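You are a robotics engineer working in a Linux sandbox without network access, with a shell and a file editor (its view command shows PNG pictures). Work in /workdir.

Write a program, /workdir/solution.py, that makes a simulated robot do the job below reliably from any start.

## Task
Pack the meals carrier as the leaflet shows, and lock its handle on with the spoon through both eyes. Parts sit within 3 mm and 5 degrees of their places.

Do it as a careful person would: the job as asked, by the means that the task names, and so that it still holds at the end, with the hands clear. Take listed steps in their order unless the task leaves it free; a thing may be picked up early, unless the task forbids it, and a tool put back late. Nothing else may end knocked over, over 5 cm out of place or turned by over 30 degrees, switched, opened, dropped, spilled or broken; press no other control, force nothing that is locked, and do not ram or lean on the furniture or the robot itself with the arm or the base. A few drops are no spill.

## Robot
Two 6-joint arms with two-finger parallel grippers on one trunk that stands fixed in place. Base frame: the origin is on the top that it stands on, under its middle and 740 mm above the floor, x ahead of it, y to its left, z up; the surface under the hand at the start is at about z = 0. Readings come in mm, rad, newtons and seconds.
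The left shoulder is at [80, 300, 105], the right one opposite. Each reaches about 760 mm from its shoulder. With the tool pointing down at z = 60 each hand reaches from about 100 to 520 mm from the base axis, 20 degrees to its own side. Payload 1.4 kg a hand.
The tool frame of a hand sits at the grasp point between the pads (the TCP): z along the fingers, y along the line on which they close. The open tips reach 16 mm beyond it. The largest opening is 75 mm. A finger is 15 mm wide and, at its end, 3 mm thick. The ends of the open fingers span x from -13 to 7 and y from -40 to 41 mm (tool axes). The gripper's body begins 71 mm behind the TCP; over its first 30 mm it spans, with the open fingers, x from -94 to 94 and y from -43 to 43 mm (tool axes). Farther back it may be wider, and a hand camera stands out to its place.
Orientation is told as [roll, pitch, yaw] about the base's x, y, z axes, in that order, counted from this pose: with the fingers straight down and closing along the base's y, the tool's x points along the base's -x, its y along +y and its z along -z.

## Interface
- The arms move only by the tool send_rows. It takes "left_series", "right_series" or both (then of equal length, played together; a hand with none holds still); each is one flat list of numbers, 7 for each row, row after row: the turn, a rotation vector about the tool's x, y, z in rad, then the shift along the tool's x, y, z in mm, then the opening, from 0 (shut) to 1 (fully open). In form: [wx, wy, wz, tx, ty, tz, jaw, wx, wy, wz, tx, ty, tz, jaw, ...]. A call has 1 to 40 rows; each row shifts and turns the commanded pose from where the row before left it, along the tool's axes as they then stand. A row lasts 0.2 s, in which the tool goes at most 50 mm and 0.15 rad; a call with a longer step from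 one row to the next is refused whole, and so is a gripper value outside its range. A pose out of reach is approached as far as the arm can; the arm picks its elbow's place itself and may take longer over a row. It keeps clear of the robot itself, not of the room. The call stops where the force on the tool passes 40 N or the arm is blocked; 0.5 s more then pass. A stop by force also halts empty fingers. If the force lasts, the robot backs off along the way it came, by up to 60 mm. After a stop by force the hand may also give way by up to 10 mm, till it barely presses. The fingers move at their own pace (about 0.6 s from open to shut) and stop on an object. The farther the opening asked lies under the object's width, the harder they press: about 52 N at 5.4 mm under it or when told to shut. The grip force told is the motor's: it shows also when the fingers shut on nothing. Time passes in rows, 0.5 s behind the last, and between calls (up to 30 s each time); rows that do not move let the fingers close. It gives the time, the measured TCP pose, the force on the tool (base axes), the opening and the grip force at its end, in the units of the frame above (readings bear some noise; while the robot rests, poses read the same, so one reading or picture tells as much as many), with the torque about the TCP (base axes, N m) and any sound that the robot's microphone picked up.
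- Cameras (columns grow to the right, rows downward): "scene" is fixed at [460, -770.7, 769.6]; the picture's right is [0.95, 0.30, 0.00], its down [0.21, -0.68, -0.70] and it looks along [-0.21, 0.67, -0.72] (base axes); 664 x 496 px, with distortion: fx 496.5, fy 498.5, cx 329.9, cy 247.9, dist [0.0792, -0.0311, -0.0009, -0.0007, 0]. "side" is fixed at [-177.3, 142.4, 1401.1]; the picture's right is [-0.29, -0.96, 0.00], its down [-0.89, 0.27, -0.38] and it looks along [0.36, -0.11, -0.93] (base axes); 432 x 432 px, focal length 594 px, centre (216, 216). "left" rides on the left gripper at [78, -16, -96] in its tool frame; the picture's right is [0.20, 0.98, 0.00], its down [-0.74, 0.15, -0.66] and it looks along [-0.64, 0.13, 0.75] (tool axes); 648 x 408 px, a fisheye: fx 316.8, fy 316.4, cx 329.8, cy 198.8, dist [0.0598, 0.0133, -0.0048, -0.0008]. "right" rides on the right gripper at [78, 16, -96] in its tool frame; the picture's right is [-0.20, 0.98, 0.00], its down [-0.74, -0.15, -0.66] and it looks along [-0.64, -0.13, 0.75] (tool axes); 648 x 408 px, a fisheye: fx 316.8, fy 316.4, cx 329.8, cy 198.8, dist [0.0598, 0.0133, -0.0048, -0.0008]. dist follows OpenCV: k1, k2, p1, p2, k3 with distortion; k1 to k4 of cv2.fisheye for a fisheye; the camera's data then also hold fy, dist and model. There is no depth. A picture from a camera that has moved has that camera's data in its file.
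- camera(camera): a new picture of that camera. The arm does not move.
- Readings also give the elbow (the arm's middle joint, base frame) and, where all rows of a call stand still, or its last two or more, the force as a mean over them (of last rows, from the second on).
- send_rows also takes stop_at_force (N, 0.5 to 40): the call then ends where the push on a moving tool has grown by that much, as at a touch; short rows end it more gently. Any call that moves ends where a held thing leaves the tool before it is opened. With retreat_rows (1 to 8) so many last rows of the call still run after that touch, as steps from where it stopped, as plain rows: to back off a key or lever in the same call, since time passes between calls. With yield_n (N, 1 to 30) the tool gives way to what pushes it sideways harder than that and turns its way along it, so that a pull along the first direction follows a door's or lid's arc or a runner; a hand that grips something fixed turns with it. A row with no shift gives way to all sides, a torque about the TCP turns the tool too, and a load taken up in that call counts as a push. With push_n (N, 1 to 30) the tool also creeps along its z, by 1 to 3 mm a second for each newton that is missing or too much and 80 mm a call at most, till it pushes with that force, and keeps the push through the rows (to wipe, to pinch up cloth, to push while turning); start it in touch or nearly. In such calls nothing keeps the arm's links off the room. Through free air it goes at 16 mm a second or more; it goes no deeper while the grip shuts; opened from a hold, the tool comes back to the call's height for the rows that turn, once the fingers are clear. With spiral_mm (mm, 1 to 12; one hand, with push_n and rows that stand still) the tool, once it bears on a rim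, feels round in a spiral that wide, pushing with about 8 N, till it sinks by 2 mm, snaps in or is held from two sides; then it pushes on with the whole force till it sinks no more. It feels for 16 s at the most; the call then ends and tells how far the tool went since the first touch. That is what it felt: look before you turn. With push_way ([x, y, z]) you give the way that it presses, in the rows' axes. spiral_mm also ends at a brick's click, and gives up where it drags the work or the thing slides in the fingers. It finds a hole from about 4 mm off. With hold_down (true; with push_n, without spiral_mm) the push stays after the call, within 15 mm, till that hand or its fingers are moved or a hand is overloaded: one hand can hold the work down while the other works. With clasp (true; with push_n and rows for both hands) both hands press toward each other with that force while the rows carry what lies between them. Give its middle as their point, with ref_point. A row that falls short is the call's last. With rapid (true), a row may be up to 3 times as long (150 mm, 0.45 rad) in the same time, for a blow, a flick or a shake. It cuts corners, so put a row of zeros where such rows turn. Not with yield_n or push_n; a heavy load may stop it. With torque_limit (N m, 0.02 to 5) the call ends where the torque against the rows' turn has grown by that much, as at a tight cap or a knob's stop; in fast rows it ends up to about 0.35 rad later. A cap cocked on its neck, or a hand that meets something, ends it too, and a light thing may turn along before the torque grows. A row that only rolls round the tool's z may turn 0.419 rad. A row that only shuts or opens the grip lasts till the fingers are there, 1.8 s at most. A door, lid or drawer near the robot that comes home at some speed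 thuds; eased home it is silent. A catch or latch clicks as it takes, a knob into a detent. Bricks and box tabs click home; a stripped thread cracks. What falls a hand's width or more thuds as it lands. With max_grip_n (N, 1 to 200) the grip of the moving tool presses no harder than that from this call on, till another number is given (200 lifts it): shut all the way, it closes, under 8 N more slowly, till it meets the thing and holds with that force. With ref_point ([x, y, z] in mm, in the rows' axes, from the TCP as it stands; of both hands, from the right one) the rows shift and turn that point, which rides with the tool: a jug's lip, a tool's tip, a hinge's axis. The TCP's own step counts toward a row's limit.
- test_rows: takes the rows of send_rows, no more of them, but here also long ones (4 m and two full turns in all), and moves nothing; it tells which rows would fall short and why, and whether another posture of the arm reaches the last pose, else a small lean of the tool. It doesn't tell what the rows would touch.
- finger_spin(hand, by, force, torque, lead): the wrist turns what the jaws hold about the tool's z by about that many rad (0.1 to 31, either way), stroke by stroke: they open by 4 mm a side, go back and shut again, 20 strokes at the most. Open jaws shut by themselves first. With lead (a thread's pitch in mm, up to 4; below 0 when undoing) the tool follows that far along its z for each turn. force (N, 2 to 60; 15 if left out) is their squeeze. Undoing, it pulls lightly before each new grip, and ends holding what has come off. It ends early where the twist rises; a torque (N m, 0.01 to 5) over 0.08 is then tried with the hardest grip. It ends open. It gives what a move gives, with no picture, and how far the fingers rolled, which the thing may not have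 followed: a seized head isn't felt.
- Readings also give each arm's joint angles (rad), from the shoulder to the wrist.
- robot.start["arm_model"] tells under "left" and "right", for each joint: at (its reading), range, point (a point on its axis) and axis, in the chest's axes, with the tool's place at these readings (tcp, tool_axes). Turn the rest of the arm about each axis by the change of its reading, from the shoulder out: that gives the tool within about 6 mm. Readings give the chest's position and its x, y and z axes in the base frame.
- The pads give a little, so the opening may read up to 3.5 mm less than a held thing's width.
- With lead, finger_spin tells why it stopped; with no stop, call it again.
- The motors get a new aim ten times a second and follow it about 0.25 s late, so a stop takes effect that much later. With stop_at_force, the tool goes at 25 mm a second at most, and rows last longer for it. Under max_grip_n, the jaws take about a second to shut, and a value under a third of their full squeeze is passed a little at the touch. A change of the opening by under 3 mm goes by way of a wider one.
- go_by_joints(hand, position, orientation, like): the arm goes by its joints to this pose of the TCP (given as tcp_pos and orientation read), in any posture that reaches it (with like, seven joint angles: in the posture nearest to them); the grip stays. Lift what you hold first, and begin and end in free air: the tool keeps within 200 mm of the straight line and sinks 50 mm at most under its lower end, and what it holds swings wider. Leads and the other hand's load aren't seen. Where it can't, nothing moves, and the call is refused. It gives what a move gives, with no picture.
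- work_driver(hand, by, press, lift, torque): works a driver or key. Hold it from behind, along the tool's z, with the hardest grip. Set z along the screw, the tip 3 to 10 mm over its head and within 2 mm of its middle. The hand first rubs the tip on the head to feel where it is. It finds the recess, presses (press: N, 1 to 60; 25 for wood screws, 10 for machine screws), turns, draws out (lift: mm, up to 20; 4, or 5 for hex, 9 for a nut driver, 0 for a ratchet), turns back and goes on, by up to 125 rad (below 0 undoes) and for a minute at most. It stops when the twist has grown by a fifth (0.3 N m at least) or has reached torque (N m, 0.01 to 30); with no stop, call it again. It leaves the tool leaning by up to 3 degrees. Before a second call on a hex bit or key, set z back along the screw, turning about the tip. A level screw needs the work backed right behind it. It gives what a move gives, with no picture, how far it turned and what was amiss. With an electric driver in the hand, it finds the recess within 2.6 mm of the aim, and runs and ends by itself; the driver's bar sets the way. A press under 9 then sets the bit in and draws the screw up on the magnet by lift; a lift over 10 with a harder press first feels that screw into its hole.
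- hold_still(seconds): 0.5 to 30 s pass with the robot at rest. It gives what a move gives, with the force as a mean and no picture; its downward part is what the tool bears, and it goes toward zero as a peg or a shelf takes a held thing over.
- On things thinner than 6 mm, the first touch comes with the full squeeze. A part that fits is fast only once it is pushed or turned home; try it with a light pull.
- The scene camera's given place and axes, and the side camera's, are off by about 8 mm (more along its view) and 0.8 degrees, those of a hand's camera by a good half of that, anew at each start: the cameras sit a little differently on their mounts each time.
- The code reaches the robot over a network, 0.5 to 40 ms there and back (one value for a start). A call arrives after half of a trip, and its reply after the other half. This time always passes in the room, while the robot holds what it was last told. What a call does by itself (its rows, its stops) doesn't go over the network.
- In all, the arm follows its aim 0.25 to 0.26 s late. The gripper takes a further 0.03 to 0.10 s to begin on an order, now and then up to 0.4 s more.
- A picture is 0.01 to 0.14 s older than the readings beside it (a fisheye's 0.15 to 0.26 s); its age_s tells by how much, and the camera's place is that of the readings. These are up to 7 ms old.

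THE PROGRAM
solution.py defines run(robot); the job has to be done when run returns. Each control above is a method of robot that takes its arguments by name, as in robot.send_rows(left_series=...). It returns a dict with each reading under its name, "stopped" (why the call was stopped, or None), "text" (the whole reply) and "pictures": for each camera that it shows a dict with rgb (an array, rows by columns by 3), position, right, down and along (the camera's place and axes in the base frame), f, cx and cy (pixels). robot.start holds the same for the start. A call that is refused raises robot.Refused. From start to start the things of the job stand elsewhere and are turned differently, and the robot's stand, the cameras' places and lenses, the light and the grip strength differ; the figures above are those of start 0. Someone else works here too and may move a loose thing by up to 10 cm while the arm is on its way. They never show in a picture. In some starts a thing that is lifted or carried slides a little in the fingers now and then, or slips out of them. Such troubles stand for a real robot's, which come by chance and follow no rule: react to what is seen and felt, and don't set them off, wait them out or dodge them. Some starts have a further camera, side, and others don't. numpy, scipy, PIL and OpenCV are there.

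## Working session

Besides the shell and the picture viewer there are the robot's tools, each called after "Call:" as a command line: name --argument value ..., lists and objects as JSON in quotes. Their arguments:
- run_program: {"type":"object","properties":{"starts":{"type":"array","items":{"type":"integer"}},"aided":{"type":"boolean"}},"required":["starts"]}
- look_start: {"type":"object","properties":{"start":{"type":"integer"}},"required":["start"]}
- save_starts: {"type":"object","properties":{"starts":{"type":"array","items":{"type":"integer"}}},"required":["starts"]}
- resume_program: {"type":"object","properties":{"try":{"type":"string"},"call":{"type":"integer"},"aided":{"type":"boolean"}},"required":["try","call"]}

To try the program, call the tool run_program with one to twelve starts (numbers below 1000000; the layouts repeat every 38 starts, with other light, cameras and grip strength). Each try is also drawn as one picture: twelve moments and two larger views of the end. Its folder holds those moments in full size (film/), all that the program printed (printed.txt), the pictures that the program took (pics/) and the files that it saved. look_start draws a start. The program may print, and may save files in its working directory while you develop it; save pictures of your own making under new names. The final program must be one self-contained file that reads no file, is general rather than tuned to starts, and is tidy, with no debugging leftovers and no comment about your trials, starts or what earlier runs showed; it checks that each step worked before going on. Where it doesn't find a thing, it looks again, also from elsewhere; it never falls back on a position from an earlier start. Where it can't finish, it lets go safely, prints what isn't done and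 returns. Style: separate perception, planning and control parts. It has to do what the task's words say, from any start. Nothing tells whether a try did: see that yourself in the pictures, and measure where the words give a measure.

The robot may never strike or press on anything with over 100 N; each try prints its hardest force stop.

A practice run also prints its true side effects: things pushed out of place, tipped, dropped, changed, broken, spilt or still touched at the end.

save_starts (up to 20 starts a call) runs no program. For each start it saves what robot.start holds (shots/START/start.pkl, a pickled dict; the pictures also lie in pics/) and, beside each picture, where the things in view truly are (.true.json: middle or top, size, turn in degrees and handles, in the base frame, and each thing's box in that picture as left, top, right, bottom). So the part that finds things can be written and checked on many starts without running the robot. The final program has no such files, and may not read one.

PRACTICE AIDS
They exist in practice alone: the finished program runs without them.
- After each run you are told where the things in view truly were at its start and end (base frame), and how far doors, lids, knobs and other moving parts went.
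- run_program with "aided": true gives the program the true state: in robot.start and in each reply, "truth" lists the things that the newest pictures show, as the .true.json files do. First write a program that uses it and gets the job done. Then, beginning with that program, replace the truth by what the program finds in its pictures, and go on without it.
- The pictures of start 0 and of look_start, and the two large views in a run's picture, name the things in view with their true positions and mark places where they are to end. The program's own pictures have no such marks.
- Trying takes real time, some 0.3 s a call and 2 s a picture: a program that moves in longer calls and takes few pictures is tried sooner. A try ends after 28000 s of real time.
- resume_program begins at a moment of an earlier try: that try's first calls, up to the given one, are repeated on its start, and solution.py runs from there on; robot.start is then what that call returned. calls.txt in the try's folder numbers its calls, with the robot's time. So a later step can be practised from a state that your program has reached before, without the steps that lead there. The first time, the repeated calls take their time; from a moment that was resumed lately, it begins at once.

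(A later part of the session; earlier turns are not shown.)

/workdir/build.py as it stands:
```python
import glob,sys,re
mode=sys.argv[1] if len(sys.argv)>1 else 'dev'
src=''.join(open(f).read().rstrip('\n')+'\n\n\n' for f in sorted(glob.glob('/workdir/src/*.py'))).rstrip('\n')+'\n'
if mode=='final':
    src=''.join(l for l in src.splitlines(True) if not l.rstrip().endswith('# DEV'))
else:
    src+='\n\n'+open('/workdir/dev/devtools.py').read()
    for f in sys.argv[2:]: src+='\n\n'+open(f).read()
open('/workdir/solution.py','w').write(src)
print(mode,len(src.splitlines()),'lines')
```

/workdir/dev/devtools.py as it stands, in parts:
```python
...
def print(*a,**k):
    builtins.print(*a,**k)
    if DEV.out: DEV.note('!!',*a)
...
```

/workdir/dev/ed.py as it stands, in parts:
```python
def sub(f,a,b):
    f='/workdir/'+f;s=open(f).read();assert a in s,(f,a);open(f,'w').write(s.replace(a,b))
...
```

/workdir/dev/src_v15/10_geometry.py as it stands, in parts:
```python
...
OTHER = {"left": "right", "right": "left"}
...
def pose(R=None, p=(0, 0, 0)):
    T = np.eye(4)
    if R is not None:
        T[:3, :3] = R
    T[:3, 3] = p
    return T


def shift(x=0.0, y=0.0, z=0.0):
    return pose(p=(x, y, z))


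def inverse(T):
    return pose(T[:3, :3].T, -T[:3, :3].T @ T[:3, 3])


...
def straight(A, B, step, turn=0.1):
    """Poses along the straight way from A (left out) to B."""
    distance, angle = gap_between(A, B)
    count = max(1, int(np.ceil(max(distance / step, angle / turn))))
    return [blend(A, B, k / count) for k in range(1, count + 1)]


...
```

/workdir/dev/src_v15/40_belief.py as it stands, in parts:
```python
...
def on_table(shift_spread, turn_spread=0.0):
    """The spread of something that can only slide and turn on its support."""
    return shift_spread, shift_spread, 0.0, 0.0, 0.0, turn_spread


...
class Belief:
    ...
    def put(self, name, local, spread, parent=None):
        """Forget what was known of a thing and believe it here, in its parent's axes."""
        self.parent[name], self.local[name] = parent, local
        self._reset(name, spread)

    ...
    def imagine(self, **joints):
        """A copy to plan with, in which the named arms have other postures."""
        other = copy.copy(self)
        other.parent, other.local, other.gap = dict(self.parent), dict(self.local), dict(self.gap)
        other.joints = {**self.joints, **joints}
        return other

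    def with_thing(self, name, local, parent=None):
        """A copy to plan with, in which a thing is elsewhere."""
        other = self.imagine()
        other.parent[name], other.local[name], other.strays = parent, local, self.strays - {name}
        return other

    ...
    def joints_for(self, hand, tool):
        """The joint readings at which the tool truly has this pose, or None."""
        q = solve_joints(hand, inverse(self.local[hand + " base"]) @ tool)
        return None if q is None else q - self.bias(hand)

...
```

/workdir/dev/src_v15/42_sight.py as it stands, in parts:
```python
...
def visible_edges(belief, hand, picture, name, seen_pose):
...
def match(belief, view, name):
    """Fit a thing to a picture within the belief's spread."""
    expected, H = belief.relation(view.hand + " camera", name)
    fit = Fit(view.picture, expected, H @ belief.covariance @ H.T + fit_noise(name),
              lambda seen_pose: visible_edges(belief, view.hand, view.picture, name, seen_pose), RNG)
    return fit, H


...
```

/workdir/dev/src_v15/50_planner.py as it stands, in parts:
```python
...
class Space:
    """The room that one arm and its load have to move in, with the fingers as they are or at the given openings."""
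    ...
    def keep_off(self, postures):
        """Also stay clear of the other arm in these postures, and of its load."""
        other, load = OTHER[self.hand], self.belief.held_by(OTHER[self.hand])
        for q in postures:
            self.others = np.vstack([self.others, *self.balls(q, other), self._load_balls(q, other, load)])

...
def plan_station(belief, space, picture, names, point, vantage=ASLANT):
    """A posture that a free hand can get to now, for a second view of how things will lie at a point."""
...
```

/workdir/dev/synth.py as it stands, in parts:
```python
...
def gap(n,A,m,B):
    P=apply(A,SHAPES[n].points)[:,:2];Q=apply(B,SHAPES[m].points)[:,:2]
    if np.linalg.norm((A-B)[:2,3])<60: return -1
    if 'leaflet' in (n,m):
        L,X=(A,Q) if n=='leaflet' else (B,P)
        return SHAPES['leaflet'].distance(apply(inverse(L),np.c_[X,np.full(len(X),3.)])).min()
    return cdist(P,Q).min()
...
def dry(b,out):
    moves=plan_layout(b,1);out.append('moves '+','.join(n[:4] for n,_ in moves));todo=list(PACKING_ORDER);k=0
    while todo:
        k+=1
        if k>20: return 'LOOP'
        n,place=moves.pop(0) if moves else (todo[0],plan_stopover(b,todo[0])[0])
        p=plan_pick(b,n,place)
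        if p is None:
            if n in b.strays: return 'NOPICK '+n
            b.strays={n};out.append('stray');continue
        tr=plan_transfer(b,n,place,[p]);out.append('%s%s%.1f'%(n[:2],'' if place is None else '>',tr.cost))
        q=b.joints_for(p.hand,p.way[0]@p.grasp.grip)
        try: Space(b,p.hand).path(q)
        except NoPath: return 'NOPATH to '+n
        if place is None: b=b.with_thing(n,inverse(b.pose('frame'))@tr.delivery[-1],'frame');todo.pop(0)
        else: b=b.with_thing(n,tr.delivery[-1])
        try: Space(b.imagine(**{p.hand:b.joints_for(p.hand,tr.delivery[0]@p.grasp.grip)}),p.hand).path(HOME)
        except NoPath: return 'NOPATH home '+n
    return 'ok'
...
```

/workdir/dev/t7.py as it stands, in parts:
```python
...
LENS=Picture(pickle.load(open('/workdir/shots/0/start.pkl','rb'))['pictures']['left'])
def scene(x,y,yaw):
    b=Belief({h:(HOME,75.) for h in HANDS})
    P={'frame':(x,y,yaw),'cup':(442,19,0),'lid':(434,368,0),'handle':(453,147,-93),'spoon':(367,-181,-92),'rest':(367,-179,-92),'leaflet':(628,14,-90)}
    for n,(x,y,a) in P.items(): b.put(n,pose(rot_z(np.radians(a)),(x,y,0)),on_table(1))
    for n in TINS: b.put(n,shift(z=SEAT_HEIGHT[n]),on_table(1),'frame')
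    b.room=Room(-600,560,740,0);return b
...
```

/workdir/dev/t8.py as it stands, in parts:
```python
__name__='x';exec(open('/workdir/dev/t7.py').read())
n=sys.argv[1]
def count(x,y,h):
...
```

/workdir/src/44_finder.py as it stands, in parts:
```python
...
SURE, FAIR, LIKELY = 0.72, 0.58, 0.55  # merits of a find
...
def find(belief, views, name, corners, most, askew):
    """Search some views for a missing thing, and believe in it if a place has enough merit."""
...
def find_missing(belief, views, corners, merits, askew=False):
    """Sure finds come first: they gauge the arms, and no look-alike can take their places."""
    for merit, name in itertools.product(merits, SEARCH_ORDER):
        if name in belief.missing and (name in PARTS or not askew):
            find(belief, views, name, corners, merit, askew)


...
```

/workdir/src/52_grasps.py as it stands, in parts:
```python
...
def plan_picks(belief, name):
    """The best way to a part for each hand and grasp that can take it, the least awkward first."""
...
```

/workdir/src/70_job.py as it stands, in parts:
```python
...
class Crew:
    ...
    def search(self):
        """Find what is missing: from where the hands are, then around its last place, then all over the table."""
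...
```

```bash
cd /workdir && export OMP_NUM_THREADS=1 OPENBLAS_NUM_THREADS=1 && pkill -f synth.py; python - <<'E'
exec(open('dev/ed.py').read())
sub('src/44_finder.py','''            find(belief, views, name, corners, merit, askew)
''','''            faint = name == "rice tin" and merit <= FAIR  # its rim hardly shows against the white rice
            find(belief, views, name, corners, merit - 0.09 * faint, askew)
''')
sub('dev/synth.py','''        if place is None: b=b.with_thing(n,inverse(b.pose('frame'))''','''        if place is None and n!='spoon':
            h,g,way=p.hand,p.grasp.grip,tr.delivery;post=[b.joints_for(h,T@g) for a,c in zip(way[:1]+way,way) for T in straight(a,c,35)]
            bb=b.with_thing(n,inverse(g),h).imagine(**{h:post[0]});bb.gap[h]=p.grasp.width
            s=Space(bb.imagine(**{h:post[-1]}),OTHER[h]);s.keep_off(post);q=plan_station(bb,s,LENS,[n,'frame'],way[-1][:3,3]);sc=s.belief.imagine(**{OTHER[h]:q})
            cnt=[[len(visible_edges(sc,k,LENS,m,inverse(sc.pose(k+' camera'))@sc.pose(m))[0]) for k in (h,OTHER[h])] for m in (n,'frame')]
            if np.array(cnt)[:,1].min()<40: out.append('BLIND%s%s'%(cnt,b.pose('frame')[:2,3].round()))
        if place is None: b=b.with_thing(n,inverse(b.pose('frame'))''')
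E
grep -n '"cup": (pinches' -A2 src/52_grasps.py; awk 'length>120 && !/# DEV$/' src/*.py; cat > dev/t10.py <<'E'
__name__='x';exec(open('/workdir/dev/t7.py').read())
for xy in ((92,20),(100,8),(85,-50),(110,40),(125,280)):
    b=scene(320,100,60);b.put('cup',shift(*xy),on_table(1));b.strays={'cup'}
    print(xy,[(p.hand[0],p.grasp.opening,round(float(p.cost),1)) for p in plan_picks(b,'cup')][:6])
E
python dev/t10.py; cp -r src dev/src_v16; python build.py dev; (nice -n 19 python dev/synth.py "range(30,90)" > dev/o1 2>&1 &)
```

```text
75:    "cup": (pinches("cup", [(0, 0, 6), (0, 0, 13.5)], "y", 44.5, 70)
76-            + grasp_family([(0, 0, 11, 0)], 47.6, 57, range(-30, 61, 10), cost=2)),
77-    "lid": pinches("lid", [(0, 0, 23)], "y", 36, 60),
(92, 20) [('l', 70, 1.7), ('l', 70, 2.5), ('r', 70, 3.9), ('l', 57, 4.1), ('l', 57, 4.2), ('r', 70, 4.4)]
(100, 8) [('l', 70, 1.7), ('l', 70, 2.0), ('r', 70, 2.2), ('r', 70, 3.5), ('l', 57, 4.0), ('l', 57, 4.2)]
(85, -50) [('r', 70, 1.2), ('r', 70, 1.3), ('r', 57, 3.1), ('l', 70, 3.3), ('r', 57, 3.8), ('l', 70, 3.9)]
(110, 40) [('l', 70, 0.8), ('l', 70, 0.8), ('l', 70, 1.0), ('r', 70, 1.2), ('r', 70, 1.5), ('l', 70, 1.8)]
(125, 280) []
dev 2770 lines
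```

Call:
run_program --starts '[248,255,256,257,258,260,261,262,263,264,265,266]' --aided true

```text
start 248: the program ran to its end; ended at 997 s after 738 calls; force stops 0; side effects: none; picture: runs/038_start248/film.png
truly, at the start (base frame, mm): carrier frame middle [270.0, 11.0, 110.0], turned -15.0 degrees; boiled rice tin middle [297.0, 156.0, 24.0], turned -86.0 degrees; dal tin middle [193.0, -153.0, 24.0], turned -109.0 degrees; chicken curry tin middle [280.0, 309.0, 24.0], turned 132.0 degrees; empty tin middle [273.0, -372.0, 24.0], turned 159.0 degrees; pickle cup middle [442.0, 19.0, 14.0], turned 44.0 degrees; carrier lid middle [434.0, 368.0, 12.0], turned -173.0 degrees; carrier handle middle [453.0, 147.0, 30.0], turned -93.0 degrees; locking spoon middle [367.0, -181.0, 24.0], turned -92.0 degrees; spoon rest middle [367.0, -179.0, 12.0], turned -92.0 degrees; leaflet middle [628.0, 14.0, 133.0], turned -90.0 degrees
truly, at the end (base frame, mm): carrier frame middle [181.0, 98.0, 110.0], turned 79.0 degrees; boiled rice tin middle [181.0, 99.0, 29.0], turned -36.0 degrees; dal tin middle [181.0, 99.0, 71.0], turned -49.0 degrees; chicken curry tin middle [181.0, 99.0, 113.0], turned 53.0 degrees; empty tin middle [180.0, 98.0, 155.0], turned -127.0 degrees; pickle cup middle [181.0, 99.0, 149.0], turned 83.0 degrees; carrier lid middle [181.0, 98.0, 185.0], turned 156.0 degrees; carrier handle middle [180.0, 98.0, 227.0], turned -101.0 degrees; locking spoon middle [177.0, 80.0, 201.0], turned -100.0 degrees; spoon rest middle [367.0, -179.0, 12.0], turned -92.0 degrees
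REPLY t=285.4 stopped in row 2 (right hand): the held thing left the tool; the commanded pose is now the measured one {'stopped in row 2 (right hand)': 'the held thing left the tool; the commanded pose is now the measured one'}
Setback: the right arm stopped: stopped in row 2 (right hand): the held thing left the tool; the commanded pose is now the measured one
Setback: the empty tin does not show where it should be
Setback: the spoon does not sit right
The carrier is packed and locked.
END t=997 real 2434 cpu 261 pics 183 calls 738

start 255: the program ran to its end; ended at 890 s after 684 calls; force stops 0; side effects: none; picture: runs/038_start255/film.png
truly, at the start (base frame, mm): carrier frame middle [308.0, 52.0, 110.0], turned -94.0 degrees; boiled rice tin middle [146.0, 88.0, 24.0], turned 171.0 degrees; dal tin middle [198.0, -106.0, 24.0], turned -90.0 degrees; chicken curry tin middle [289.0, 301.0, 24.0], turned -74.0 degrees; empty tin middle [320.0, -270.0, 24.0], turned 51.0 degrees; pickle cup middle [439.0, 27.0, 14.0], turned -5.0 degrees; carrier lid middle [473.0, 399.0, 12.0], turned -110.0 degrees; carrier handle middle [429.0, 149.0, 30.0], turned 84.0 degrees; locking spoon middle [450.0, -145.0, 24.0], turned -90.0 degrees; spoon rest middle [450.0, -143.0, 12.0], turned -90.0 degrees; leaflet middle [629.0, -25.0, 133.0], turned -85.0 degrees; dough roll middle [170.0, -640.0, 37.0], turned -90.0 degrees; steel saucer middle [170.0, -640.0, 6.0], turned -90.0 degrees
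truly, at the end (base frame, mm): carrier frame middle [301.0, 27.0, 110.0], turned -120.0 degrees; boiled rice tin middle [302.0, 28.0, 29.0], turned -157.0 degrees; dal tin middle [302.0, 28.0, 71.0], turned -80.0 degrees; chicken curry tin middle [303.0, 27.0, 113.0], turned -161.0 degrees; empty tin middle [303.0, 27.0, 155.0], turned 80.0 degrees; pickle cup middle [302.0, 28.0, 149.0], turned -34.0 degrees; carrier lid middle [303.0, 26.0, 185.0], turned -170.0 degrees; carrier handle middle [302.0, 26.0, 227.0], turned 60.0 degrees; locking spoon middle [292.0, 10.0, 201.0], turned -120.0 degrees; spoon rest middle [450.0, -143.0, 12.0], turned -90.0 degrees
REPLY t=591.8 stopped in row 2 (left hand): the held thing left the tool; the commanded pose is now the measured one {'stopped in row 2 (left hand)': 'the held thing left the tool; the commanded pose is now the measured one'}
Setback: the left arm stopped: stopped in row 2 (left hand): the held thing left the tool; the commanded pose is now the measured one
The carrier is packed and locked.
END t=890 real 2198 cpu 227 pics 168 calls 684

start 256: the program ran to its end; ended at 1107 s after 804 calls; force stops 0; side effects: none; picture: runs/038_start256/film.png
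truly, at the start (base frame, mm): carrier frame middle [199.0, -30.0, 110.0], turned -176.0 degrees; boiled rice tin middle [239.0, 122.0, 24.0], turned -72.0 degrees; dal tin middle [183.0, -181.0, 24.0], turned -62.0 degrees; chicken curry tin middle [258.0, 386.0, 24.0], turned -81.0 degrees; empty tin middle [343.0, -331.0, 24.0], turned 100.0 degrees; pickle cup middle [369.0, -155.0, 14.0], turned 53.0 degrees; carrier lid middle [475.0, 318.0, 12.0], turned -172.0 degrees; carrier handle middle [412.0, 47.0, 30.0], turned -105.0 degrees; locking spoon middle [442.0, -253.0, 24.0], turned -90.0 degrees; spoon rest middle [442.0, -251.0, 12.0], turned -90.0 degrees; leaflet middle [627.0, -108.0, 133.0], turned -103.0 degrees
truly, at the end (base frame, mm): carrier frame middle [343.0, 169.0, 110.0], turned -115.0 degrees; boiled rice tin middle [344.0, 169.0, 29.0], turned 29.0 degrees; dal tin middle [344.0, 169.0, 71.0], turned 24.0 degrees; chicken curry tin middle [344.0, 170.0, 113.0], turned -156.0 degrees; empty tin middle [344.0, 170.0, 155.0], turned 173.0 degrees; pickle cup middle [345.0, 169.0, 149.0], turned 88.0 degrees; carrier lid middle [344.0, 169.0, 185.0], turned 165.0 degrees; carrier handle middle [343.0, 169.0, 227.0], turned -115.0 degrees; locking spoon middle [334.0, 152.0, 201.0], turned -115.0 degrees; spoon rest middle [442.0, -251.0, 12.0], turned -90.0 degrees; leaflet middle [627.0, -108.0, 133.0], turned -103.0 degrees
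Setback: the rice tin does not show where it should be
REPLY t=490.5 stopped in row 18 (left hand): the held thing left the tool; the commanded pose is now the measured one {'heard': 'thud', 'stopped in row 18 (left hand)': 'the held thing left the tool; the commanded pose is now the measured one'}
Setback: the left arm stopped: stopped in row 18 (left hand): the held thing left the tool; the commanded pose is now the measured one
REPLY t=543.2 stopped in row 10 (left hand): the held thing left the tool; the commanded pose is now the measured one {'heard': 'thud', 'stopped in row 10 (left hand)': 'the held thing left the tool; the commanded pose is now the measured one'}
Setback: the left arm stopped: stopped in row 10 (left hand): the held thing left the tool; the commanded pose is now the measured one
The carrier is packed and locked.
END t=1107 real 2622 cpu 316 pics 202 calls 804

start 257: the program ran to its end; ended at 946 s after 697 calls; force stops 0; side effects: none; picture: runs/038_start257/film.png
truly, at the start (base frame, mm): carrier frame middle [180.0, -118.0, 110.0], turned -163.0 degrees; boiled rice tin middle [134.0, 137.0, 24.0], turned -110.0 degrees; dal tin middle [414.0, -127.0, 24.0], turned 100.0 degrees; chicken curry tin middle [288.0, 344.0, 24.0], turned 44.0 degrees; empty tin middle [281.0, -436.0, 24.0], turned 123.0 degrees; pickle cup middle [198.0, -268.0, 14.0], turned -26.0 degrees; carrier lid middle [539.0, 232.0, 12.0], turned 60.0 degrees; carrier handle middle [373.0, 40.0, 30.0], turned 103.0 degrees; locking spoon middle [452.0, -349.0, 24.0], turned -101.0 degrees; spoon rest middle [452.0, -347.0, 12.0], turned -101.0 degrees; leaflet middle [622.0, -110.0, 133.0], turned -91.0 degrees
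truly, at the end (base frame, mm): carrier frame middle [291.0, 191.0, 110.0], turned -124.0 degrees; boiled rice tin middle [290.0, 192.0, 29.0], turned -23.0 degrees; dal tin middle [291.0, 192.0, 71.0], turned 168.0 degrees; chicken curry tin middle [291.0, 191.0, 113.0], turned 129.0 degrees; empty tin middle [292.0, 191.0, 155.0], turned -139.0 degrees; pickle cup middle [294.0, 190.0, 149.0], turned 82.0 degrees; carrier lid middle [291.0, 190.0, 185.0], turned 36.0 degrees; carrier handle middle [291.0, 191.0, 227.0], turned 56.0 degrees; locking spoon middle [280.0, 176.0, 201.0], turned -124.0 degrees; spoon rest middle [452.0, -347.0, 12.0], turned -101.0 degrees; leaflet middle [622.0, -110.0, 133.0], turned -91.0 degrees
Setback: the spoon has moved
The carrier is packed and locked.
END t=946 real 2471 cpu 287 pics 170 calls 697

start 258: the program ran to its end; ended at 1096 s after 804 calls; force stops 0; side effects: none; picture: runs/038_start258/film.png
truly, at the start (base frame, mm): carrier frame middle [229.0, -174.0, 110.0], turned 145.0 degrees; boiled rice tin middle [156.0, -6.0, 24.0], turned 120.0 degrees; dal tin middle [241.0, -335.0, 24.0], turned -105.0 degrees; chicken curry tin middle [264.0, 234.0, 24.0], turned -100.0 degrees; empty tin middle [226.0, -536.0, 24.0], turned 119.0 degrees; pickle cup middle [455.0, -119.0, 14.0], turned -34.0 degrees; carrier lid middle [501.0, 268.0, 12.0], turned -33.0 degrees; carrier handle middle [330.0, -27.0, 30.0], turned 2.0 degrees; locking spoon middle [431.0, -358.0, 24.0], turned -99.0 degrees; spoon rest middle [431.0, -356.0, 12.0], turned -99.0 degrees; leaflet middle [628.0, -222.0, 133.0], turned -89.0 degrees
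truly, at the end (base frame, mm): carrier frame middle [418.0, 81.0, 110.0], turned -127.0 degrees; boiled rice tin middle [419.0, 80.0, 29.0], turned -98.0 degrees; dal tin middle [419.0, 81.0, 71.0], turned -44.0 degrees; chicken curry tin middle [419.0, 80.0, 113.0], turned -23.0 degrees; empty tin middle [418.0, 81.0, 155.0], turned -158.0 degrees; pickle cup middle [419.0, 80.0, 149.0], turned 30.0 degrees; carrier lid middle [419.0, 80.0, 185.0], turned -71.0 degrees; carrier handle middle [417.0, 81.0, 227.0], turned 53.0 degrees; locking spoon middle [405.0, 65.0, 201.0], turned -127.0 degrees; spoon rest middle [431.0, -356.0, 12.0], turned -99.0 degrees; leaflet middle [628.0, -222.0, 133.0], turned -89.0 degrees
Setback: the rice tin has moved
REPLY t=424.1 stopped in row 2 (left hand): the held thing left the tool; the commanded pose is now the measured one {'stopped in row 2 (left hand)': 'the held thing left the tool; the commanded pose is now the measured one'}
Setback: the left arm stopped: stopped in row 2 (left hand): the held thing left the tool; the commanded pose is now the measured one
Setback: the cup does not sit right
The carrier is packed and locked.
END t=1096 real 2575 cpu 309 pics 195 calls 804

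start 260: the program ran to its end; ended at 916 s after 679 calls; force stops 0; side effects: none; picture: runs/038_start260/film.png
truly, at the start (base frame, mm): carrier frame middle [188.0, 99.0, 110.0], turned -72.0 degrees; boiled rice tin middle [188.0, 274.0, 24.0], turned -96.0 degrees; dal tin middle [186.0, -128.0, 24.0], turned 108.0 degrees; chicken curry tin middle [326.0, 405.0, 24.0], turned 88.0 degrees; empty tin middle [326.0, -365.0, 24.0], turned -117.0 degrees; pickle cup middle [623.0, -202.0, 14.0], turned 164.0 degrees; carrier lid middle [528.0, 439.0, 12.0], turned -36.0 degrees; carrier handle middle [388.0, 182.0, 30.0], turned 174.0 degrees; locking spoon middle [405.0, -168.0, 24.0], turned -103.0 degrees; spoon rest middle [405.0, -166.0, 12.0], turned -103.0 degrees; leaflet middle [613.0, 113.0, 133.0], turned -92.0 degrees; dough roll middle [170.0, -640.0, 37.0], turned -90.0 degrees; steel saucer middle [170.0, -640.0, 6.0], turned -90.0 degrees
truly, at the end (base frame, mm): carrier frame middle [340.0, 32.0, 110.0], turned -139.0 degrees; boiled rice tin middle [341.0, 33.0, 29.0], turned -103.0 degrees; dal tin middle [340.0, 32.0, 71.0], turned 161.0 degrees; chicken curry tin middle [341.0, 31.0, 113.0], turned 67.0 degrees; empty tin middle [340.0, 32.0, 155.0], turned -46.0 degrees; pickle cup middle [341.0, 34.0, 149.0], turned -154.0 degrees; carrier lid middle [340.0, 31.0, 185.0], turned -95.0 degrees; carrier handle middle [341.0, 31.0, 227.0], turned -139.0 degrees; locking spoon middle [325.0, 20.0, 201.0], turned -139.0 degrees; spoon rest middle [405.0, -166.0, 12.0], turned -103.0 degrees; leaflet middle [613.0, 113.0, 133.0], turned -92.0 degrees
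Setback: the dal tin has moved
REPLY t=652.0 stopped in row 2 (left hand): the held thing left the tool; the commanded pose is now the measured one {'stopped in row 2 (left hand)': 'the held thing left the tool; the commanded pose is now the measured one'}
Setback: the left arm stopped: stopped in row 2 (left hand): the held thing left the tool; the commanded pose is now the measured one
The carrier is packed and locked.
END t=916 real 2266 cpu 241 pics 163 calls 679

start 261: the program ran to its end; ended at 820 s after 641 calls; force stops 0; side effects: none; picture: runs/038_start261/film.png
truly, at the start (base frame, mm): carrier frame middle [414.0, 198.0, 110.0], turned -93.0 degrees; boiled rice tin middle [282.0, 40.0, 24.0], turned 105.0 degrees; dal tin middle [181.0, -182.0, 24.0], turned 86.0 degrees; chicken curry tin middle [265.0, 291.0, 24.0], turned 102.0 degrees; empty tin middle [291.0, -387.0, 24.0], turned -89.0 degrees; pickle cup middle [319.0, -202.0, 14.0], turned -80.0 degrees; carrier lid middle [455.0, 378.0, 12.0], turned -44.0 degrees; carrier handle middle [440.0, -24.0, 30.0], turned -59.0 degrees; locking spoon middle [461.0, -282.0, 24.0], turned -94.0 degrees; spoon rest middle [462.0, -280.0, 12.0], turned -94.0 degrees; leaflet middle [647.0, -42.0, 133.0], turned -86.0 degrees
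truly, at the end (base frame, mm): carrier frame middle [392.0, 118.0, 110.0], turned -94.0 degrees; boiled rice tin middle [392.0, 119.0, 29.0], turned 89.0 degrees; dal tin middle [393.0, 118.0, 71.0], turned 123.0 degrees; chicken curry tin middle [394.0, 118.0, 113.0], turned 29.0 degrees; empty tin middle [394.0, 119.0, 155.0], turned -4.0 degrees; pickle cup middle [394.0, 118.0, 149.0], turned -14.0 degrees; carrier lid middle [393.0, 118.0, 185.0], turned -59.0 degrees; carrier handle middle [393.0, 118.0, 227.0], turned -94.0 degrees; locking spoon middle [389.0, 98.0, 201.0], turned -94.0 degrees; spoon rest middle [462.0, -280.0, 12.0], turned -94.0 degrees
Setback: the frame does not show where it should be
The carrier is packed and locked.
END t=820 real 2183 cpu 240 pics 168 calls 641

start 262: the program ran to its end; ended at 761 s after 555 calls; force stops 0; side effects: none; picture: runs/038_start262/film.png
truly, at the start (base frame, mm): carrier frame middle [185.0, 80.0, 110.0], turned -108.0 degrees; boiled rice tin middle [228.0, 246.0, 24.0], turned -99.0 degrees; dal tin middle [328.0, -79.0, 24.0], turned 88.0 degrees; chicken curry tin middle [290.0, 428.0, 24.0], turned 137.0 degrees; empty tin middle [151.0, -112.0, 24.0], turned 9.0 degrees; pickle cup middle [331.0, 40.0, 14.0], turned -150.0 degrees; carrier lid middle [585.0, 441.0, 12.0], turned 101.0 degrees; carrier handle middle [419.0, 218.0, 30.0], turned -74.0 degrees; locking spoon middle [380.0, -251.0, 24.0], turned -66.0 degrees; spoon rest middle [380.0, -249.0, 12.0], turned -66.0 degrees; leaflet middle [632.0, 127.0, 133.0], turned -97.0 degrees; dough roll middle [170.0, -640.0, 37.0], turned -90.0 degrees; steel saucer middle [170.0, -640.0, 6.0], turned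 -90.0 degrees
truly, at the end (base frame, mm): carrier frame middle [185.0, 80.0, 110.0], turned -108.0 degrees; boiled rice tin middle [185.0, 80.0, 29.0], turned -68.0 degrees; dal tin middle [185.0, 81.0, 71.0], turned 120.0 degrees; chicken curry tin middle [184.0, 80.0, 113.0], turned -2.0 degrees; empty tin middle [184.0, 79.0, 155.0], turned 2.0 degrees; pickle cup middle [184.0, 81.0, 149.0], turned -137.0 degrees; carrier lid middle [185.0, 80.0, 185.0], turned 53.0 degrees; carrier handle middle [186.0, 79.0, 227.0], turned -108.0 degrees; locking spoon middle [179.0, 61.0, 201.0], turned -108.0 degrees; spoon rest middle [380.0, -249.0, 12.0], turned -66.0 degrees; leaflet middle [632.0, 127.0, 133.0], turned -97.0 degrees
The carrier is packed and locked.
END t=761 real 2067 cpu 230 pics 132 calls 555

start 263: the program ran to its end; ended at 972 s after 738 calls; force stops 0; side effects: none; picture: runs/038_start263/film.png
truly, at the start (base frame, mm): carrier frame middle [237.0, 7.0, 110.0], turned 39.0 degrees; boiled rice tin middle [197.0, 180.0, 24.0], turned -82.0 degrees; dal tin middle [219.0, -211.0, 24.0], turned 143.0 degrees; chicken curry tin middle [315.0, 370.0, 24.0], turned -83.0 degrees; empty tin middle [333.0, -434.0, 24.0], turned 137.0 degrees; pickle cup middle [390.0, -107.0, 14.0], turned -52.0 degrees; carrier lid middle [471.0, 310.0, 12.0], turned -1.0 degrees; carrier handle middle [414.0, 72.0, 30.0], turned 103.0 degrees; locking spoon middle [446.0, -280.0, 24.0], turned -94.0 degrees; spoon rest middle [446.0, -278.0, 12.0], turned -94.0 degrees; leaflet middle [620.0, -77.0, 133.0], turned -82.0 degrees
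truly, at the end (base frame, mm): carrier frame middle [381.0, 79.0, 110.0], turned 56.0 degrees; boiled rice tin middle [381.0, 80.0, 29.0], turned -176.0 degrees; dal tin middle [382.0, 79.0, 71.0], turned 161.0 degrees; chicken curry tin middle [382.0, 79.0, 113.0], turned 174.0 degrees; empty tin middle [381.0, 79.0, 155.0], turned -168.0 degrees; pickle cup middle [381.0, 79.0, 149.0], turned -46.0 degrees; carrier lid middle [380.0, 78.0, 185.0], turned -35.0 degrees; carrier handle middle [381.0, 80.0, 227.0], turned 56.0 degrees; locking spoon middle [370.0, 64.0, 201.0], turned -123.0 degrees; spoon rest middle [446.0, -278.0, 12.0], turned -94.0 degrees; leaflet middle [620.0, -77.0, 133.0], turned -82.0 degrees
The carrier is packed and locked.
END t=972 real 2452 cpu 282 pics 180 calls 738

start 264: the program ran to its end; ended at 831 s after 632 calls; force stops 0; side effects: none; picture: runs/038_start264/film.png
truly, at the start (base frame, mm): carrier frame middle [370.0, -53.0, 110.0], turned -11.0 degrees; boiled rice tin middle [124.0, 130.0, 24.0], turned 61.0 degrees; dal tin middle [147.0, -158.0, 24.0], turned 179.0 degrees; chicken curry tin middle [230.0, 351.0, 24.0], turned 66.0 degrees; empty tin middle [231.0, -308.0, 24.0], turned -156.0 degrees; pickle cup middle [185.0, -4.0, 14.0], turned 30.0 degrees; carrier lid middle [485.0, 301.0, 12.0], turned -36.0 degrees; carrier handle middle [324.0, 126.0, 30.0], turned 125.0 degrees; locking spoon middle [375.0, -333.0, 24.0], turned -104.0 degrees; spoon rest middle [376.0, -331.0, 12.0], turned -104.0 degrees; leaflet middle [606.0, -83.0, 133.0], turned -88.0 degrees
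truly, at the end (base frame, mm): carrier frame middle [411.0, -32.0, 110.0], turned 44.0 degrees; boiled rice tin middle [412.0, -31.0, 29.0], turned -48.0 degrees; dal tin middle [411.0, -31.0, 71.0], turned -159.0 degrees; chicken curry tin middle [411.0, -32.0, 113.0], turned -61.0 degrees; empty tin middle [410.0, -32.0, 155.0], turned -93.0 degrees; pickle cup middle [411.0, -31.0, 149.0], turned 4.0 degrees; carrier lid middle [410.0, -32.0, 185.0], turned -83.0 degrees; carrier handle middle [412.0, -32.0, 227.0], turned 43.0 degrees; locking spoon middle [395.0, -46.0, 201.0], turned -136.0 degrees; spoon rest middle [376.0, -331.0, 12.0], turned -104.0 degrees; leaflet middle [606.0, -83.0, 133.0], turned -88.0 degrees
The carrier is packed and locked.
END t=831 real 2179 cpu 246 pics 156 calls 632

start 265: the program ran to its end; ended at 823 s after 612 calls; force stops 0; side effects: none; picture: runs/038_start265/film.png
truly, at the start (base frame, mm): carrier frame middle [227.0, 69.0, 110.0], turned 24.0 degrees; boiled rice tin middle [196.0, 274.0, 24.0], turned -103.0 degrees; dal tin middle [208.0, -100.0, 24.0], turned -171.0 degrees; chicken curry tin middle [310.0, 458.0, 24.0], turned -12.0 degrees; empty tin middle [313.0, -323.0, 24.0], turned 179.0 degrees; pickle cup middle [367.0, -47.0, 14.0], turned 49.0 degrees; carrier lid middle [519.0, 411.0, 12.0], turned 49.0 degrees; carrier handle middle [449.0, 196.0, 30.0], turned -91.0 degrees; locking spoon middle [430.0, -204.0, 24.0], turned -107.0 degrees; spoon rest middle [430.0, -202.0, 12.0], turned -107.0 degrees; leaflet middle [627.0, 10.0, 133.0], turned -82.0 degrees; dough roll middle [170.0, -640.0, 37.0], turned -90.0 degrees; steel saucer middle [170.0, -640.0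, 6.0], turned -90.0 degrees
truly, at the end (base frame, mm): carrier frame middle [312.0, 89.0, 110.0], turned 64.0 degrees; boiled rice tin middle [312.0, 90.0, 29.0], turned 104.0 degrees; dal tin middle [312.0, 90.0, 71.0], turned -158.0 degrees; chicken curry tin middle [313.0, 89.0, 113.0], turned -120.0 degrees; empty tin middle [312.0, 89.0, 155.0], turned -127.0 degrees; pickle cup middle [312.0, 88.0, 149.0], turned 13.0 degrees; carrier lid middle [313.0, 89.0, 185.0], turned 12.0 degrees; carrier handle middle [313.0, 88.0, 227.0], turned -116.0 degrees; locking spoon middle [302.0, 72.0, 201.0], turned -116.0 degrees; spoon rest middle [430.0, -202.0, 12.0], turned -107.0 degrees
The carrier is packed and locked.
END t=823 real 2021 cpu 212 pics 146 calls 612

start 266: the program ran to its end; ended at 831 s after 639 calls; force stops 0; side effects: none; picture: runs/038_start266/film.png
truly, at the start (base frame, mm): carrier frame middle [371.0, -35.0, 110.0], turned 102.0 degrees; boiled rice tin middle [214.0, 61.0, 24.0], turned -127.0 degrees; dal tin middle [121.0, -113.0, 24.0], turned -22.0 degrees; chicken curry tin middle [224.0, 294.0, 24.0], turned -15.0 degrees; empty tin middle [338.0, -280.0, 24.0], turned -126.0 degrees; pickle cup middle [319.0, -446.0, 14.0], turned 176.0 degrees; carrier lid middle [549.0, 278.0, 12.0], turned 17.0 degrees; carrier handle middle [403.0, 197.0, 30.0], turned 65.0 degrees; locking spoon middle [459.0, -272.0, 24.0], turned -86.0 degrees; spoon rest middle [459.0, -270.0, 12.0], turned -86.0 degrees; leaflet middle [630.0, -40.0, 133.0], turned -90.0 degrees
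truly, at the end (base frame, mm): carrier frame middle [391.0, -1.0, 110.0], turned 48.0 degrees; boiled rice tin middle [392.0, 0.0, 29.0], turned 129.0 degrees; dal tin middle [392.0, 0.0, 71.0], turned -73.0 degrees; chicken curry tin middle [392.0, -1.0, 113.0], turned -97.0 degrees; empty tin middle [391.0, -1.0, 155.0], turned -89.0 degrees; pickle cup middle [392.0, 0.0, 149.0], turned -106.0 degrees; carrier lid middle [391.0, -1.0, 185.0], turned -15.0 degrees; carrier handle middle [391.0, -1.0, 227.0], turned 48.0 degrees; locking spoon middle [376.0, -16.0, 201.0], turned -132.0 degrees; spoon rest middle [459.0, -270.0, 12.0], turned -86.0 degrees
Setback: the curry tin does not show where it should be
The carrier is packed and locked.
END t=831 real 2007 cpu 212 pics 156 calls 639
```

```bash
cd /workdir && export OMP_NUM_THREADS=1 OPENBLAS_NUM_THREADS=1 && python build.py final && cp solution.py dev/final_v16.py; python dev/finalstat.py "3[2358]"; grep -h "SEATED" runs/038_start257/trace.txt; awk '/ERRAND cup seat/{p=1} p{print} /SEATED cup/{exit}' runs/038_start257/trace.txt | tail -42 | cut -c1-170; wc -l dev/o1; grep -v " ok " dev/o1; grep BLIND dev/o1 | cut -c1-250
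```

```text
final 2662 lines
rice     44 belief [1.1 1.6 1.7 1.8] true(rounded) [1.  1.8 2.3 2.3] [('033_start225', np.float64(1.3), np.float64(2.3)), ('038_start264', np.float64(1.8), np.float64(2.2)), ('033_start227', np.float64(1.7), np.float64(2.2))]
dal      44 belief [1.  1.6 2.  2.1] true(rounded) [1.  1.5 2.1 2.8] [('035_start237', np.float64(1.7), np.float64(2.8)), ('035_start238', np.float64(1.1), np.float64(2.0)), ('038_start256', np.float64(1.1), np.float64(2.0))]
curry    44 belief [1.  1.6 1.8 2. ] true(rounded) [1.  1.5 2.2 2.2] [('035_start234', np.float64(1.8), np.float64(2.2)), ('035_start239', np.float64(1.6), np.float64(2.2)), ('038_start261', np.float64(2.0), np.float64(2.0))]
empty    44 belief [0.9 1.5 1.9 2.2] true(rounded) [1.  1.4 2.1 2.2] [('038_start261', np.float64(1.0), np.float64(2.2)), ('035_start237', np.float64(1.5), np.float64(2.1)), ('035_start234', np.float64(1.9), np.float64(2.0))]
cup      44 belief [0.9 1.8 1.8 2.1] true(rounded) [1.2 2.  2.4 3.1] [('038_start257', np.float64(1.4), np.float64(3.1)), ('038_start260', np.float64(2.1), np.float64(2.3)), ('035_start237', np.float64(1.8), np.float64(2.3))]
lid      44 belief [1.  1.4 1.7 2. ] true(rounded) [1.  1.4 2.2 2.2] [('033_start227', np.float64(1.2), np.float64(2.2)), ('038_start255', np.float64(1.1), np.float64(2.2)), ('035_start234', np.float64(2.0), np.float64(2.0))]
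handle   44 belief [0.9 1.3 1.4 1.4] true(rounded) [1.  1.4 1.5 2. ] [('035_start231', np.float64(1.2), np.float64(2.0)), ('032_start213', np.float64(1.2), np.float64(1.5)), ('038_start255', np.float64(0.8), np.float64(1.5))]
spoon    44 belief [1.1 1.7 2.2 2.2] true(rounded) [1.  1.8 2.4 2.5] [('038_start266', np.float64(2.2), np.float64(2.5)), ('038_start264', np.float64(1.4), np.float64(2.4)), ('035_start237', np.float64(1.7), np.float64(2.3))]
cup-tin  44 belief [1.  1.6 1.8 1.9] true(rounded) [1.  2.  2.2 2.3] [('038_start260', np.float64(1.8), np.float64(2.3)), ('038_start257', np.float64(0.8), np.float64(2.2)), ('038_start256', np.float64(1.4), np.float64(2.2))]
rice mean [ 0.09 -0.1 ] sigma [0.1  0.29] P>3 0.0000
dal mean [ 0.13 -0.13] sigma [0.14 0.31] P>3 0.0000
curry mean [ 0.12 -0.08] sigma [0.1  0.17] P>3 0.0000
empty mean [ 0.06 -0.16] sigma [0.26 0.34] P>3 0.0001
cup mean [ 0.1  -0.28] sigma [0.16 0.46] P>3 0.0004
lid mean [ 0.15 -0.08] sigma [0.11 0.13] P>3 0.0000
handle mean [ 0.1  -0.21] sigma [0.14 0.19] P>3 0.0000
spoon mean [-0.05  0.03] sigma [0.38 0.35] P>3 0.0008
cup-tin mean [ 0.04 -0.13] sigma [0.37 0.47] P>3 0.0002
0.0015738636363636365
 285 SEATED rice tin 0.52 [-0.2 1.6 5.0 | 0.2 -0.1 y30.0] true [-0.3 -1.4 29. ] 0 [291.0, 191.0, 110.0] -124.0
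 362 SEATED dal tin 0.35 [0.1 1.0 46.7 | 0.1 0.5 y10.0] true [-0.8 -0.6 71. ] 0 [291.0, 191.0, 110.0] -124.0
 438 SEATED curry tin 0.28 [-0.6 0.5 89.2 | 0.1 -0.0 y29.8] true [  0.   0. 113.] 0 [291.0, 191.0, 110.0] -124.0
 508 SEATED empty tin 0.20 [0.4 -0.4 131.3 | -0.0 0.0 y40.0] true [ -0.6   0.8 155. ] 0 [291.0, 191.0, 110.0] -124.0
 627 SEATED cup 0.47 [0.8 -1.1 137.2 | -0.1 -0.7 y49.8] true [ -0.8   3.  150. ] 0 [291.0, 191.0, 110.0] -124.0
 685 SEATED lid 0.46 [-0.9 -1.1 173.5 | 0.1 -0.1 y-80.1] true [  0.8   0.6 185. ] 0 [291.0, 191.0, 110.0] -124.0
 740 SEATED handle 0.18 [0.1 0.5 197.5 | -0.0 0.1 y0.0] true [  0.   0. 227.] 0 [291.0, 191.0, 110.0] -124.0
 938 SEATED spoon 0.32 [-20.0 0.2 178.0 | 0.0 -0.0 y179.9] true [ 18.6  -0.7 201. ] 0 [291.0, 191.0, 110.0] -124.0
 605    #102 l cup       n73 sup 0.79 z1.6 d 1.0/0.3 [-0.9 1.5 238.3 | 0.1 -0.1 y49.8] 
 605    #103 r cup       n35 sup 0.90 z1.2 d 1.0/0.1 [-0.7 0.7 238.1 | 0.1 -0.1 y49.8] 
 607       step l 14 S [ 0.7 -0.2 -0.7] miss [-0.1  0.  -0.5] turn 5 trim [0. 0. 0.]
 608       step l 14 S [ 0.  0. -1.] miss [ 0.5 -0.3  1.3] turn 7 trim [ 0.  0. -0.]
 608       step l 14 S [ 0.  0. -1.] miss [-0.4  0.2  0.2] turn 6 trim [ 0.  0. -0.]
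 610       step l 14 S [ 0.  0. -1.] miss [ 0.8  0.1 -0.9] turn 3 trim [-0. -0. -0.]
 610       step l 14 S [ 0.  0. -1.] miss [ 0.2 -0.5  0.1] turn 3 trim [-0.  0.  0.]
 611       step l 14 S [ 0.  0. -1.] miss [ 0.5  0.2 -1.1] turn 5 trim [-0.  0.  0.]
 612       step l 14 S [ 0.  0. -1.] miss [ 0.1  0.  -0.7] turn 4 trim [-0. -0.  0.]
 613       step l 7 S [-0. -0. -1.] miss [0.3 0.4 0.4] turn 4 trim [-0. -0.  0.]
 614       step l 7 S [-0. -0. -1.] miss [-0.5 -0.2  0.1] turn 3 trim [-0. -0.  0.]
 614    #104 l frame     n66 sup 0.91 z1.6 d 0.5/1.1 W[290.3 190.6 -0.1 | 0.0 -0.1 y57.3] 
 614    #105 r frame     n120 sup 0.78 z2.0 d 0.8/0.7 W[290.3 190.8 0.1 | -0.1 0.0 y56.7] 
 614    #104 l empty tin n103 sup 0.81 z0.7 d 0.3/0.0 [0.3 -0.8 131.3 | -0.0 -0.0 y40.0] 
 614    #105 r empty tin n96 sup 0.64 z0.9 d 0.2/0.1 [0.3 -0.8 131.2 | 0.0 -0.1 y40.0] 
 614    #104 l cup       n36 sup 0.94 z1.0 d 0.2/0.3 [0.5 -0.3 139.6 | -0.2 0.4 y49.4] 
 614    #105 r cup       n34 sup 0.82 z1.0 d 0.4/0.1 [0.5 -0.6 139.7 | -0.1 0.3 y49.4] 
 614   gate [ 0.3 -0.4 -0.4] 11
 616       step l 9 P [ 0.  0. -1.] miss [-0.9 -0.  -2. ] turn 6 trim [-0. -0.  0.]
 616    #106 l frame     n65 sup 0.91 z1.8 d 0.6/1.2 W[290.2 190.3 -0.0 | -0.0 -0.0 y57.7] 
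 616    #107 r frame     n126 sup 0.79 z2.4 d 0.3/0.8 W[290.2 190.5 0.0 | -0.2 0.0 y57.1] 
 616    #106 l empty tin n95 sup 0.81 z1.3 d 0.4/0.1 [0.5 -0.7 131.2 | -0.0 0.0 y40.0] 
 616    #107 r empty tin n91 sup 0.67 z1.1 d 0.3/0.1 [0.4 -0.8 131.2 | 0.0 -0.1 y39.9] 
 616    #106 l cup       n36 sup 0.93 z0.5 d 0.1/0.1 [0.7 -1.0 136.7 | 0.0 0.5 y49.6] 
 616    #107 r cup       n34 sup 0.85 z2.0 d 0.8/0.0 [0.8 -1.5 136.9 | 0.1 0.4 y49.6] 
 616 held [0.8 -1.4 136.7 | 0.1 0.4 y49.6]
 620       step l 7 S [ 0. -0.  1.] miss [-0.4 -0.3  1.8] turn 1 trim [-0. -0.  0.]
 620       step l 7 S [ 0. -0.  1.] miss [-0.6  0.4 -0.5] turn 1 trim [ 0. -0. -0.]
 622       step l 7 S [ 0. -0.  1.] miss [-0.4  0.2 -0.8] turn 2 trim [ 0. -0. -0.]
 622       step l 14 S [ 0. -0.  1.] miss [-0.7 -0.2 -0.6] turn 4 trim [ 0. -0. -0.]
 623       step l 14 S [ 0. -0.  1.] miss [-0.3  0.4 -0.2] turn 5 trim [ 0. -0. -0.]
 624       step l 14 S [ 0. -0.  1.] miss [ 1.1 -0.5  0.4] turn 5 trim [-0. -0.  0.]
 625       step l 14 S [ 0. -0.  1.] miss [-0.1 -1.   0.2] turn 7 trim [-0. -0.  0.]
 626       step l 14 S [ 0. -0.  1.] miss [-0.3  1.   0.3] turn 4 trim [-0. -0. -0.]
 627       step l 14 S [ 0. -0.  1.] miss [-0.2  0.4 -0.4] turn 1 trim [-0. -0. -0.]
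 627    #108 l cup       n68 sup 0.88 z0.2 d 0.5/0.3 [1.0 -1.7 136.6 | -0.1 0.2 y49.6] 
 627    #109 r cup       n56 sup 0.80 z2.0 d 0.9/1.2 [1.0 -1.2 136.8 | -0.2 -0.8 y49.6] 
 627    #108 l frame     n96 sup 0.89 z1.5 d 0.8/0.7 W[290.5 190.7 -0.1 | 0.0 -0.0 y56.4] 
 627    #109 r frame     n178 sup 0.76 z1.1 d 0.3/0.2 W[290.6 190.7 0.0 | -0.1 0.0 y56.4] 
 627    #108 l empty tin n96 sup 0.90 z0.8 d 0.3/0.1 [0.2 -0.6 131.3 | 0.0 -0.0 y40.0] 
 627    #109 r empty tin n136 sup 0.61 z0.5 d 0.1/0.0 [0.2 -0.7 131.2 | -0.0 -0.1 y40.0] 
 627 SEATED cup 0.47 [0.8 -1.1 137.2 | -0.1 -0.7 y49.8] true [ -0.8   3.  150. ] 0 [291.0, 191.0, 110.0] -124.0
24 dev/o1
30 ok moves fram fr>0.1 ri1.9 BLIND[[61, 0], [73, 0]][230. 110.] da0.9 cu1.0 em0.9 cu3.0 li0.7 ha0.9 sp1.2 69s
32 ok moves hand,fram ha>0.3 fr>0.5 ri1.1 da0.9 cu1.0 em0.4 cu3.2 BLIND[[59, 31], [69, 143]][330.  90.] li0.6 ha0.3 sp8.1 438s
33 ok moves fram fr>4.3 ri1.7 BLIND[[61, 0], [73, 0]][220. 100.] da0.9 cu0.9 em0.5 cu>0.3 cu3.0 li0.8 ha0.5 sp1.3 552s
37 ok moves fram fr>1.9 ri1.2 da0.5 BLIND[[73, 0], [93, 0]][330.  20.] cu2.9 em0.2 cu3.2 li0.5 ha0.4 sp0.7 105s
38 ok moves fram fr>0.1 ri2.0 da1.2 cu1.2 em0.5 cu3.6 BLIND[[30, 29], [73, 144]][400. 200.] li0.5 ha0.5 sp1.2 83s
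39 ok moves fram fr>0.2 ri1.3 da0.5 cu1.0 em0.1 cu3.3 BLIND[[59, 30], [69, 135]][300.  50.] li0.5 ha0.4 sp1.7 84s
40 ok moves fram fr>0.1 ri0.8 BLIND[[73, 0], [74, 0]][310. 230.] da1.9 BLIND[[77, 0], [85, 0]][310. 230.] cu2.3 em>0.0 em1.6 cu2.6 BLIND[[59, 36], [68, 139]][310. 230.] li0.4 ha0.4 sp2.1 123s
43 ok moves hand,fram ha>0.1 fr>0.2 ri1.3 da1.0 cu1.3 em1.0 BLIND[[101, 0], [69, 25]][350. 100.] cu2.8 BLIND[[59, 36], [68, 141]][350. 100.] li0.3 ha0.4 sp0.8 102s
46 ok moves fram fr>0.2 ri1.1 da1.1 cu1.0 em0.2 cu3.5 BLIND[[3, 36], [76, 140]][390.   0.] li0.6 ha0.8 sp1.2 76s
50 ok moves fram fr>0.1 ri1.3 da1.2 cu2.3 em1.6 cu3.7 BLIND[[30, 33], [73, 141]][350. 140.] li0.3 ha0.5 sp2.5 61s
51 ok moves fram fr>0.2 ri1.4 BLIND[[51, 0], [82, 0]][370.  10.] da0.7 cu1.2 em0.1 cu3.0 li0.5 ha0.5 sp1.8 75s
52 ok moves fram fr>0.1 ri1.1 BLIND[[115, 0], [80, 54]][410. -30.] da0.7 cu1.1 em0.2 cu3.0 li0.9 ha1.8 sp0.9 66s
53 ok moves fram fr>0.0 ri1.4 da0.8 cu1.0 em0.1 cu2.9 BLIND[[59, 30], [68, 118]][300.  60.] li0.3 ha0.4 sp0.9 49s
```

```bash
cd /workdir && export OMP_NUM_THREADS=1 OPENBLAS_NUM_THREADS=1 && pkill -f synth.py; cat > dev/t11.py <<'E'
import glob,re,collections
C=collections.Counter()
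for f in sorted(glob.glob('/workdir/runs/03[2358]*/trace.txt')):
    for seg in re.split(r'\n(?= *\d+ ERRAND)',open(f).read())[1:]:
        m=re.match(r' *(\d+) ERRAND ([a-z ]+) seat',seg)
        if m and ' cost ' in seg and 'SEATED' in seg:
            t=seg[seg.index(' cost '):seg.index('SEATED')];H=set(re.findall(r'#\d+ ([lr]) %s +n(?:[3-9]\d|2[4-9]|\d\d\d)'%m[2],t));C[m[2],len(H)]+=1
            if len(H)<2: print(f.split('/')[-2],m[1],m[2],H,re.findall(r'#(\d+)',t)[:1],t.count(' gate '),t.count('BLOCKED'),re.findall(r'frame .*W\[(\S+ \S+)',t)[:1],re.search('SEATED.*?(\d\.\d\d)',seg)[1])
print(C)
E
python dev/t11.py
```

```text
032_start207 94 rice tin {'l'} ['18'] 2 0 ['306.9 157.1'] 0.10
032_start209 164 rice tin {'l'} ['30'] 2 0 ['250.4 160.1'] 0.17
032_start211 280 rice tin {'l'} ['47'] 3 0 ['230.0 138.7'] 0.54
032_start217 150 rice tin {'r'} ['32'] 2 0 ['299.3 29.0'] 0.34
033_start218 176 rice tin {'l'} ['30'] 2 0 ['339.5 241.5'] 0.14
033_start219 168 rice tin {'l'} ['30'] 2 0 ['290.7 189.4'] 0.07
033_start219 333 curry tin {'l'} ['58'] 2 0 ['290.4 189.2'] 0.12
033_start224 84 rice tin {'l'} ['18'] 2 0 ['184.8 81.4'] 0.27
033_start226 229 rice tin {'r'} ['38'] 2 0 ['411.0 -31.9'] 0.28
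033_start229 260 rice tin {'r'} ['50'] 2 0 ['369.7 29.7'] 0.19
033_start230 165 rice tin {'l'} ['30'] 2 0 ['130.9 146.3'] 0.25
033_start230 409 empty tin {'r'} ['72'] 2 0 ['131.7 146.2'] 0.26
035_start231 236 rice tin {'r'} ['40'] 2 0 ['420.9 -61.2'] 0.21
035_start231 320 dal tin {'r'} ['54'] 2 0 ['420.7 -61.4'] 0.08
035_start236 150 rice tin {'l'} ['30'] 2 0 ['280.1 208.1'] 0.21
035_start238 158 rice tin {'r'} ['30'] 2 0 ['299.2 119.6'] 0.43
038_start257 180 rice tin {'l'} ['30'] 2 0 ['290.7 190.9'] 0.52
038_start257 362 curry tin {'l'} ['62'] 2 0 ['290.3 190.8'] 0.28
038_start262 88 rice tin {'l'} ['18'] 2 0 ['185.5 81.4'] 0.22
038_start263 313 rice tin {'r'} ['56'] 2 0 ['381.1 79.8'] 0.46
038_start264 185 rice tin {'r'} ['31'] 3 0 ['410.8 -32.4'] 0.61
038_start264 289 dal tin {'r'} ['49'] 3 0 ['411.0 -32.7'] 0.36
Counter({('cup', 2): 48, ('empty tin', 2): 46, ('dal tin', 2): 45, ('curry tin', 2): 45, ('lid', 2): 45, ('handle', 2): 44, ('spoon', 2): 44, ('rice tin', 2): 30, ('rice tin', 1): 17, ('curry tin', 1): 2, ('dal tin', 1): 2, ('empty tin', 1): 1})/workdir/dev/t11.py:8: SyntaxWarning: invalid escape sequence '\d'
  if len(H)<2: print(f.split('/')[-2],m[1],m[2],H,re.findall(r'#(\d+)',t)[:1],t.count(' gate '),t.count('BLOCKED'),re.findall(r'frame .*W\[(\S+ \S+)',t)[:1],re.search('SEATED.*?(\d\.\d\d)',seg)[1])
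```

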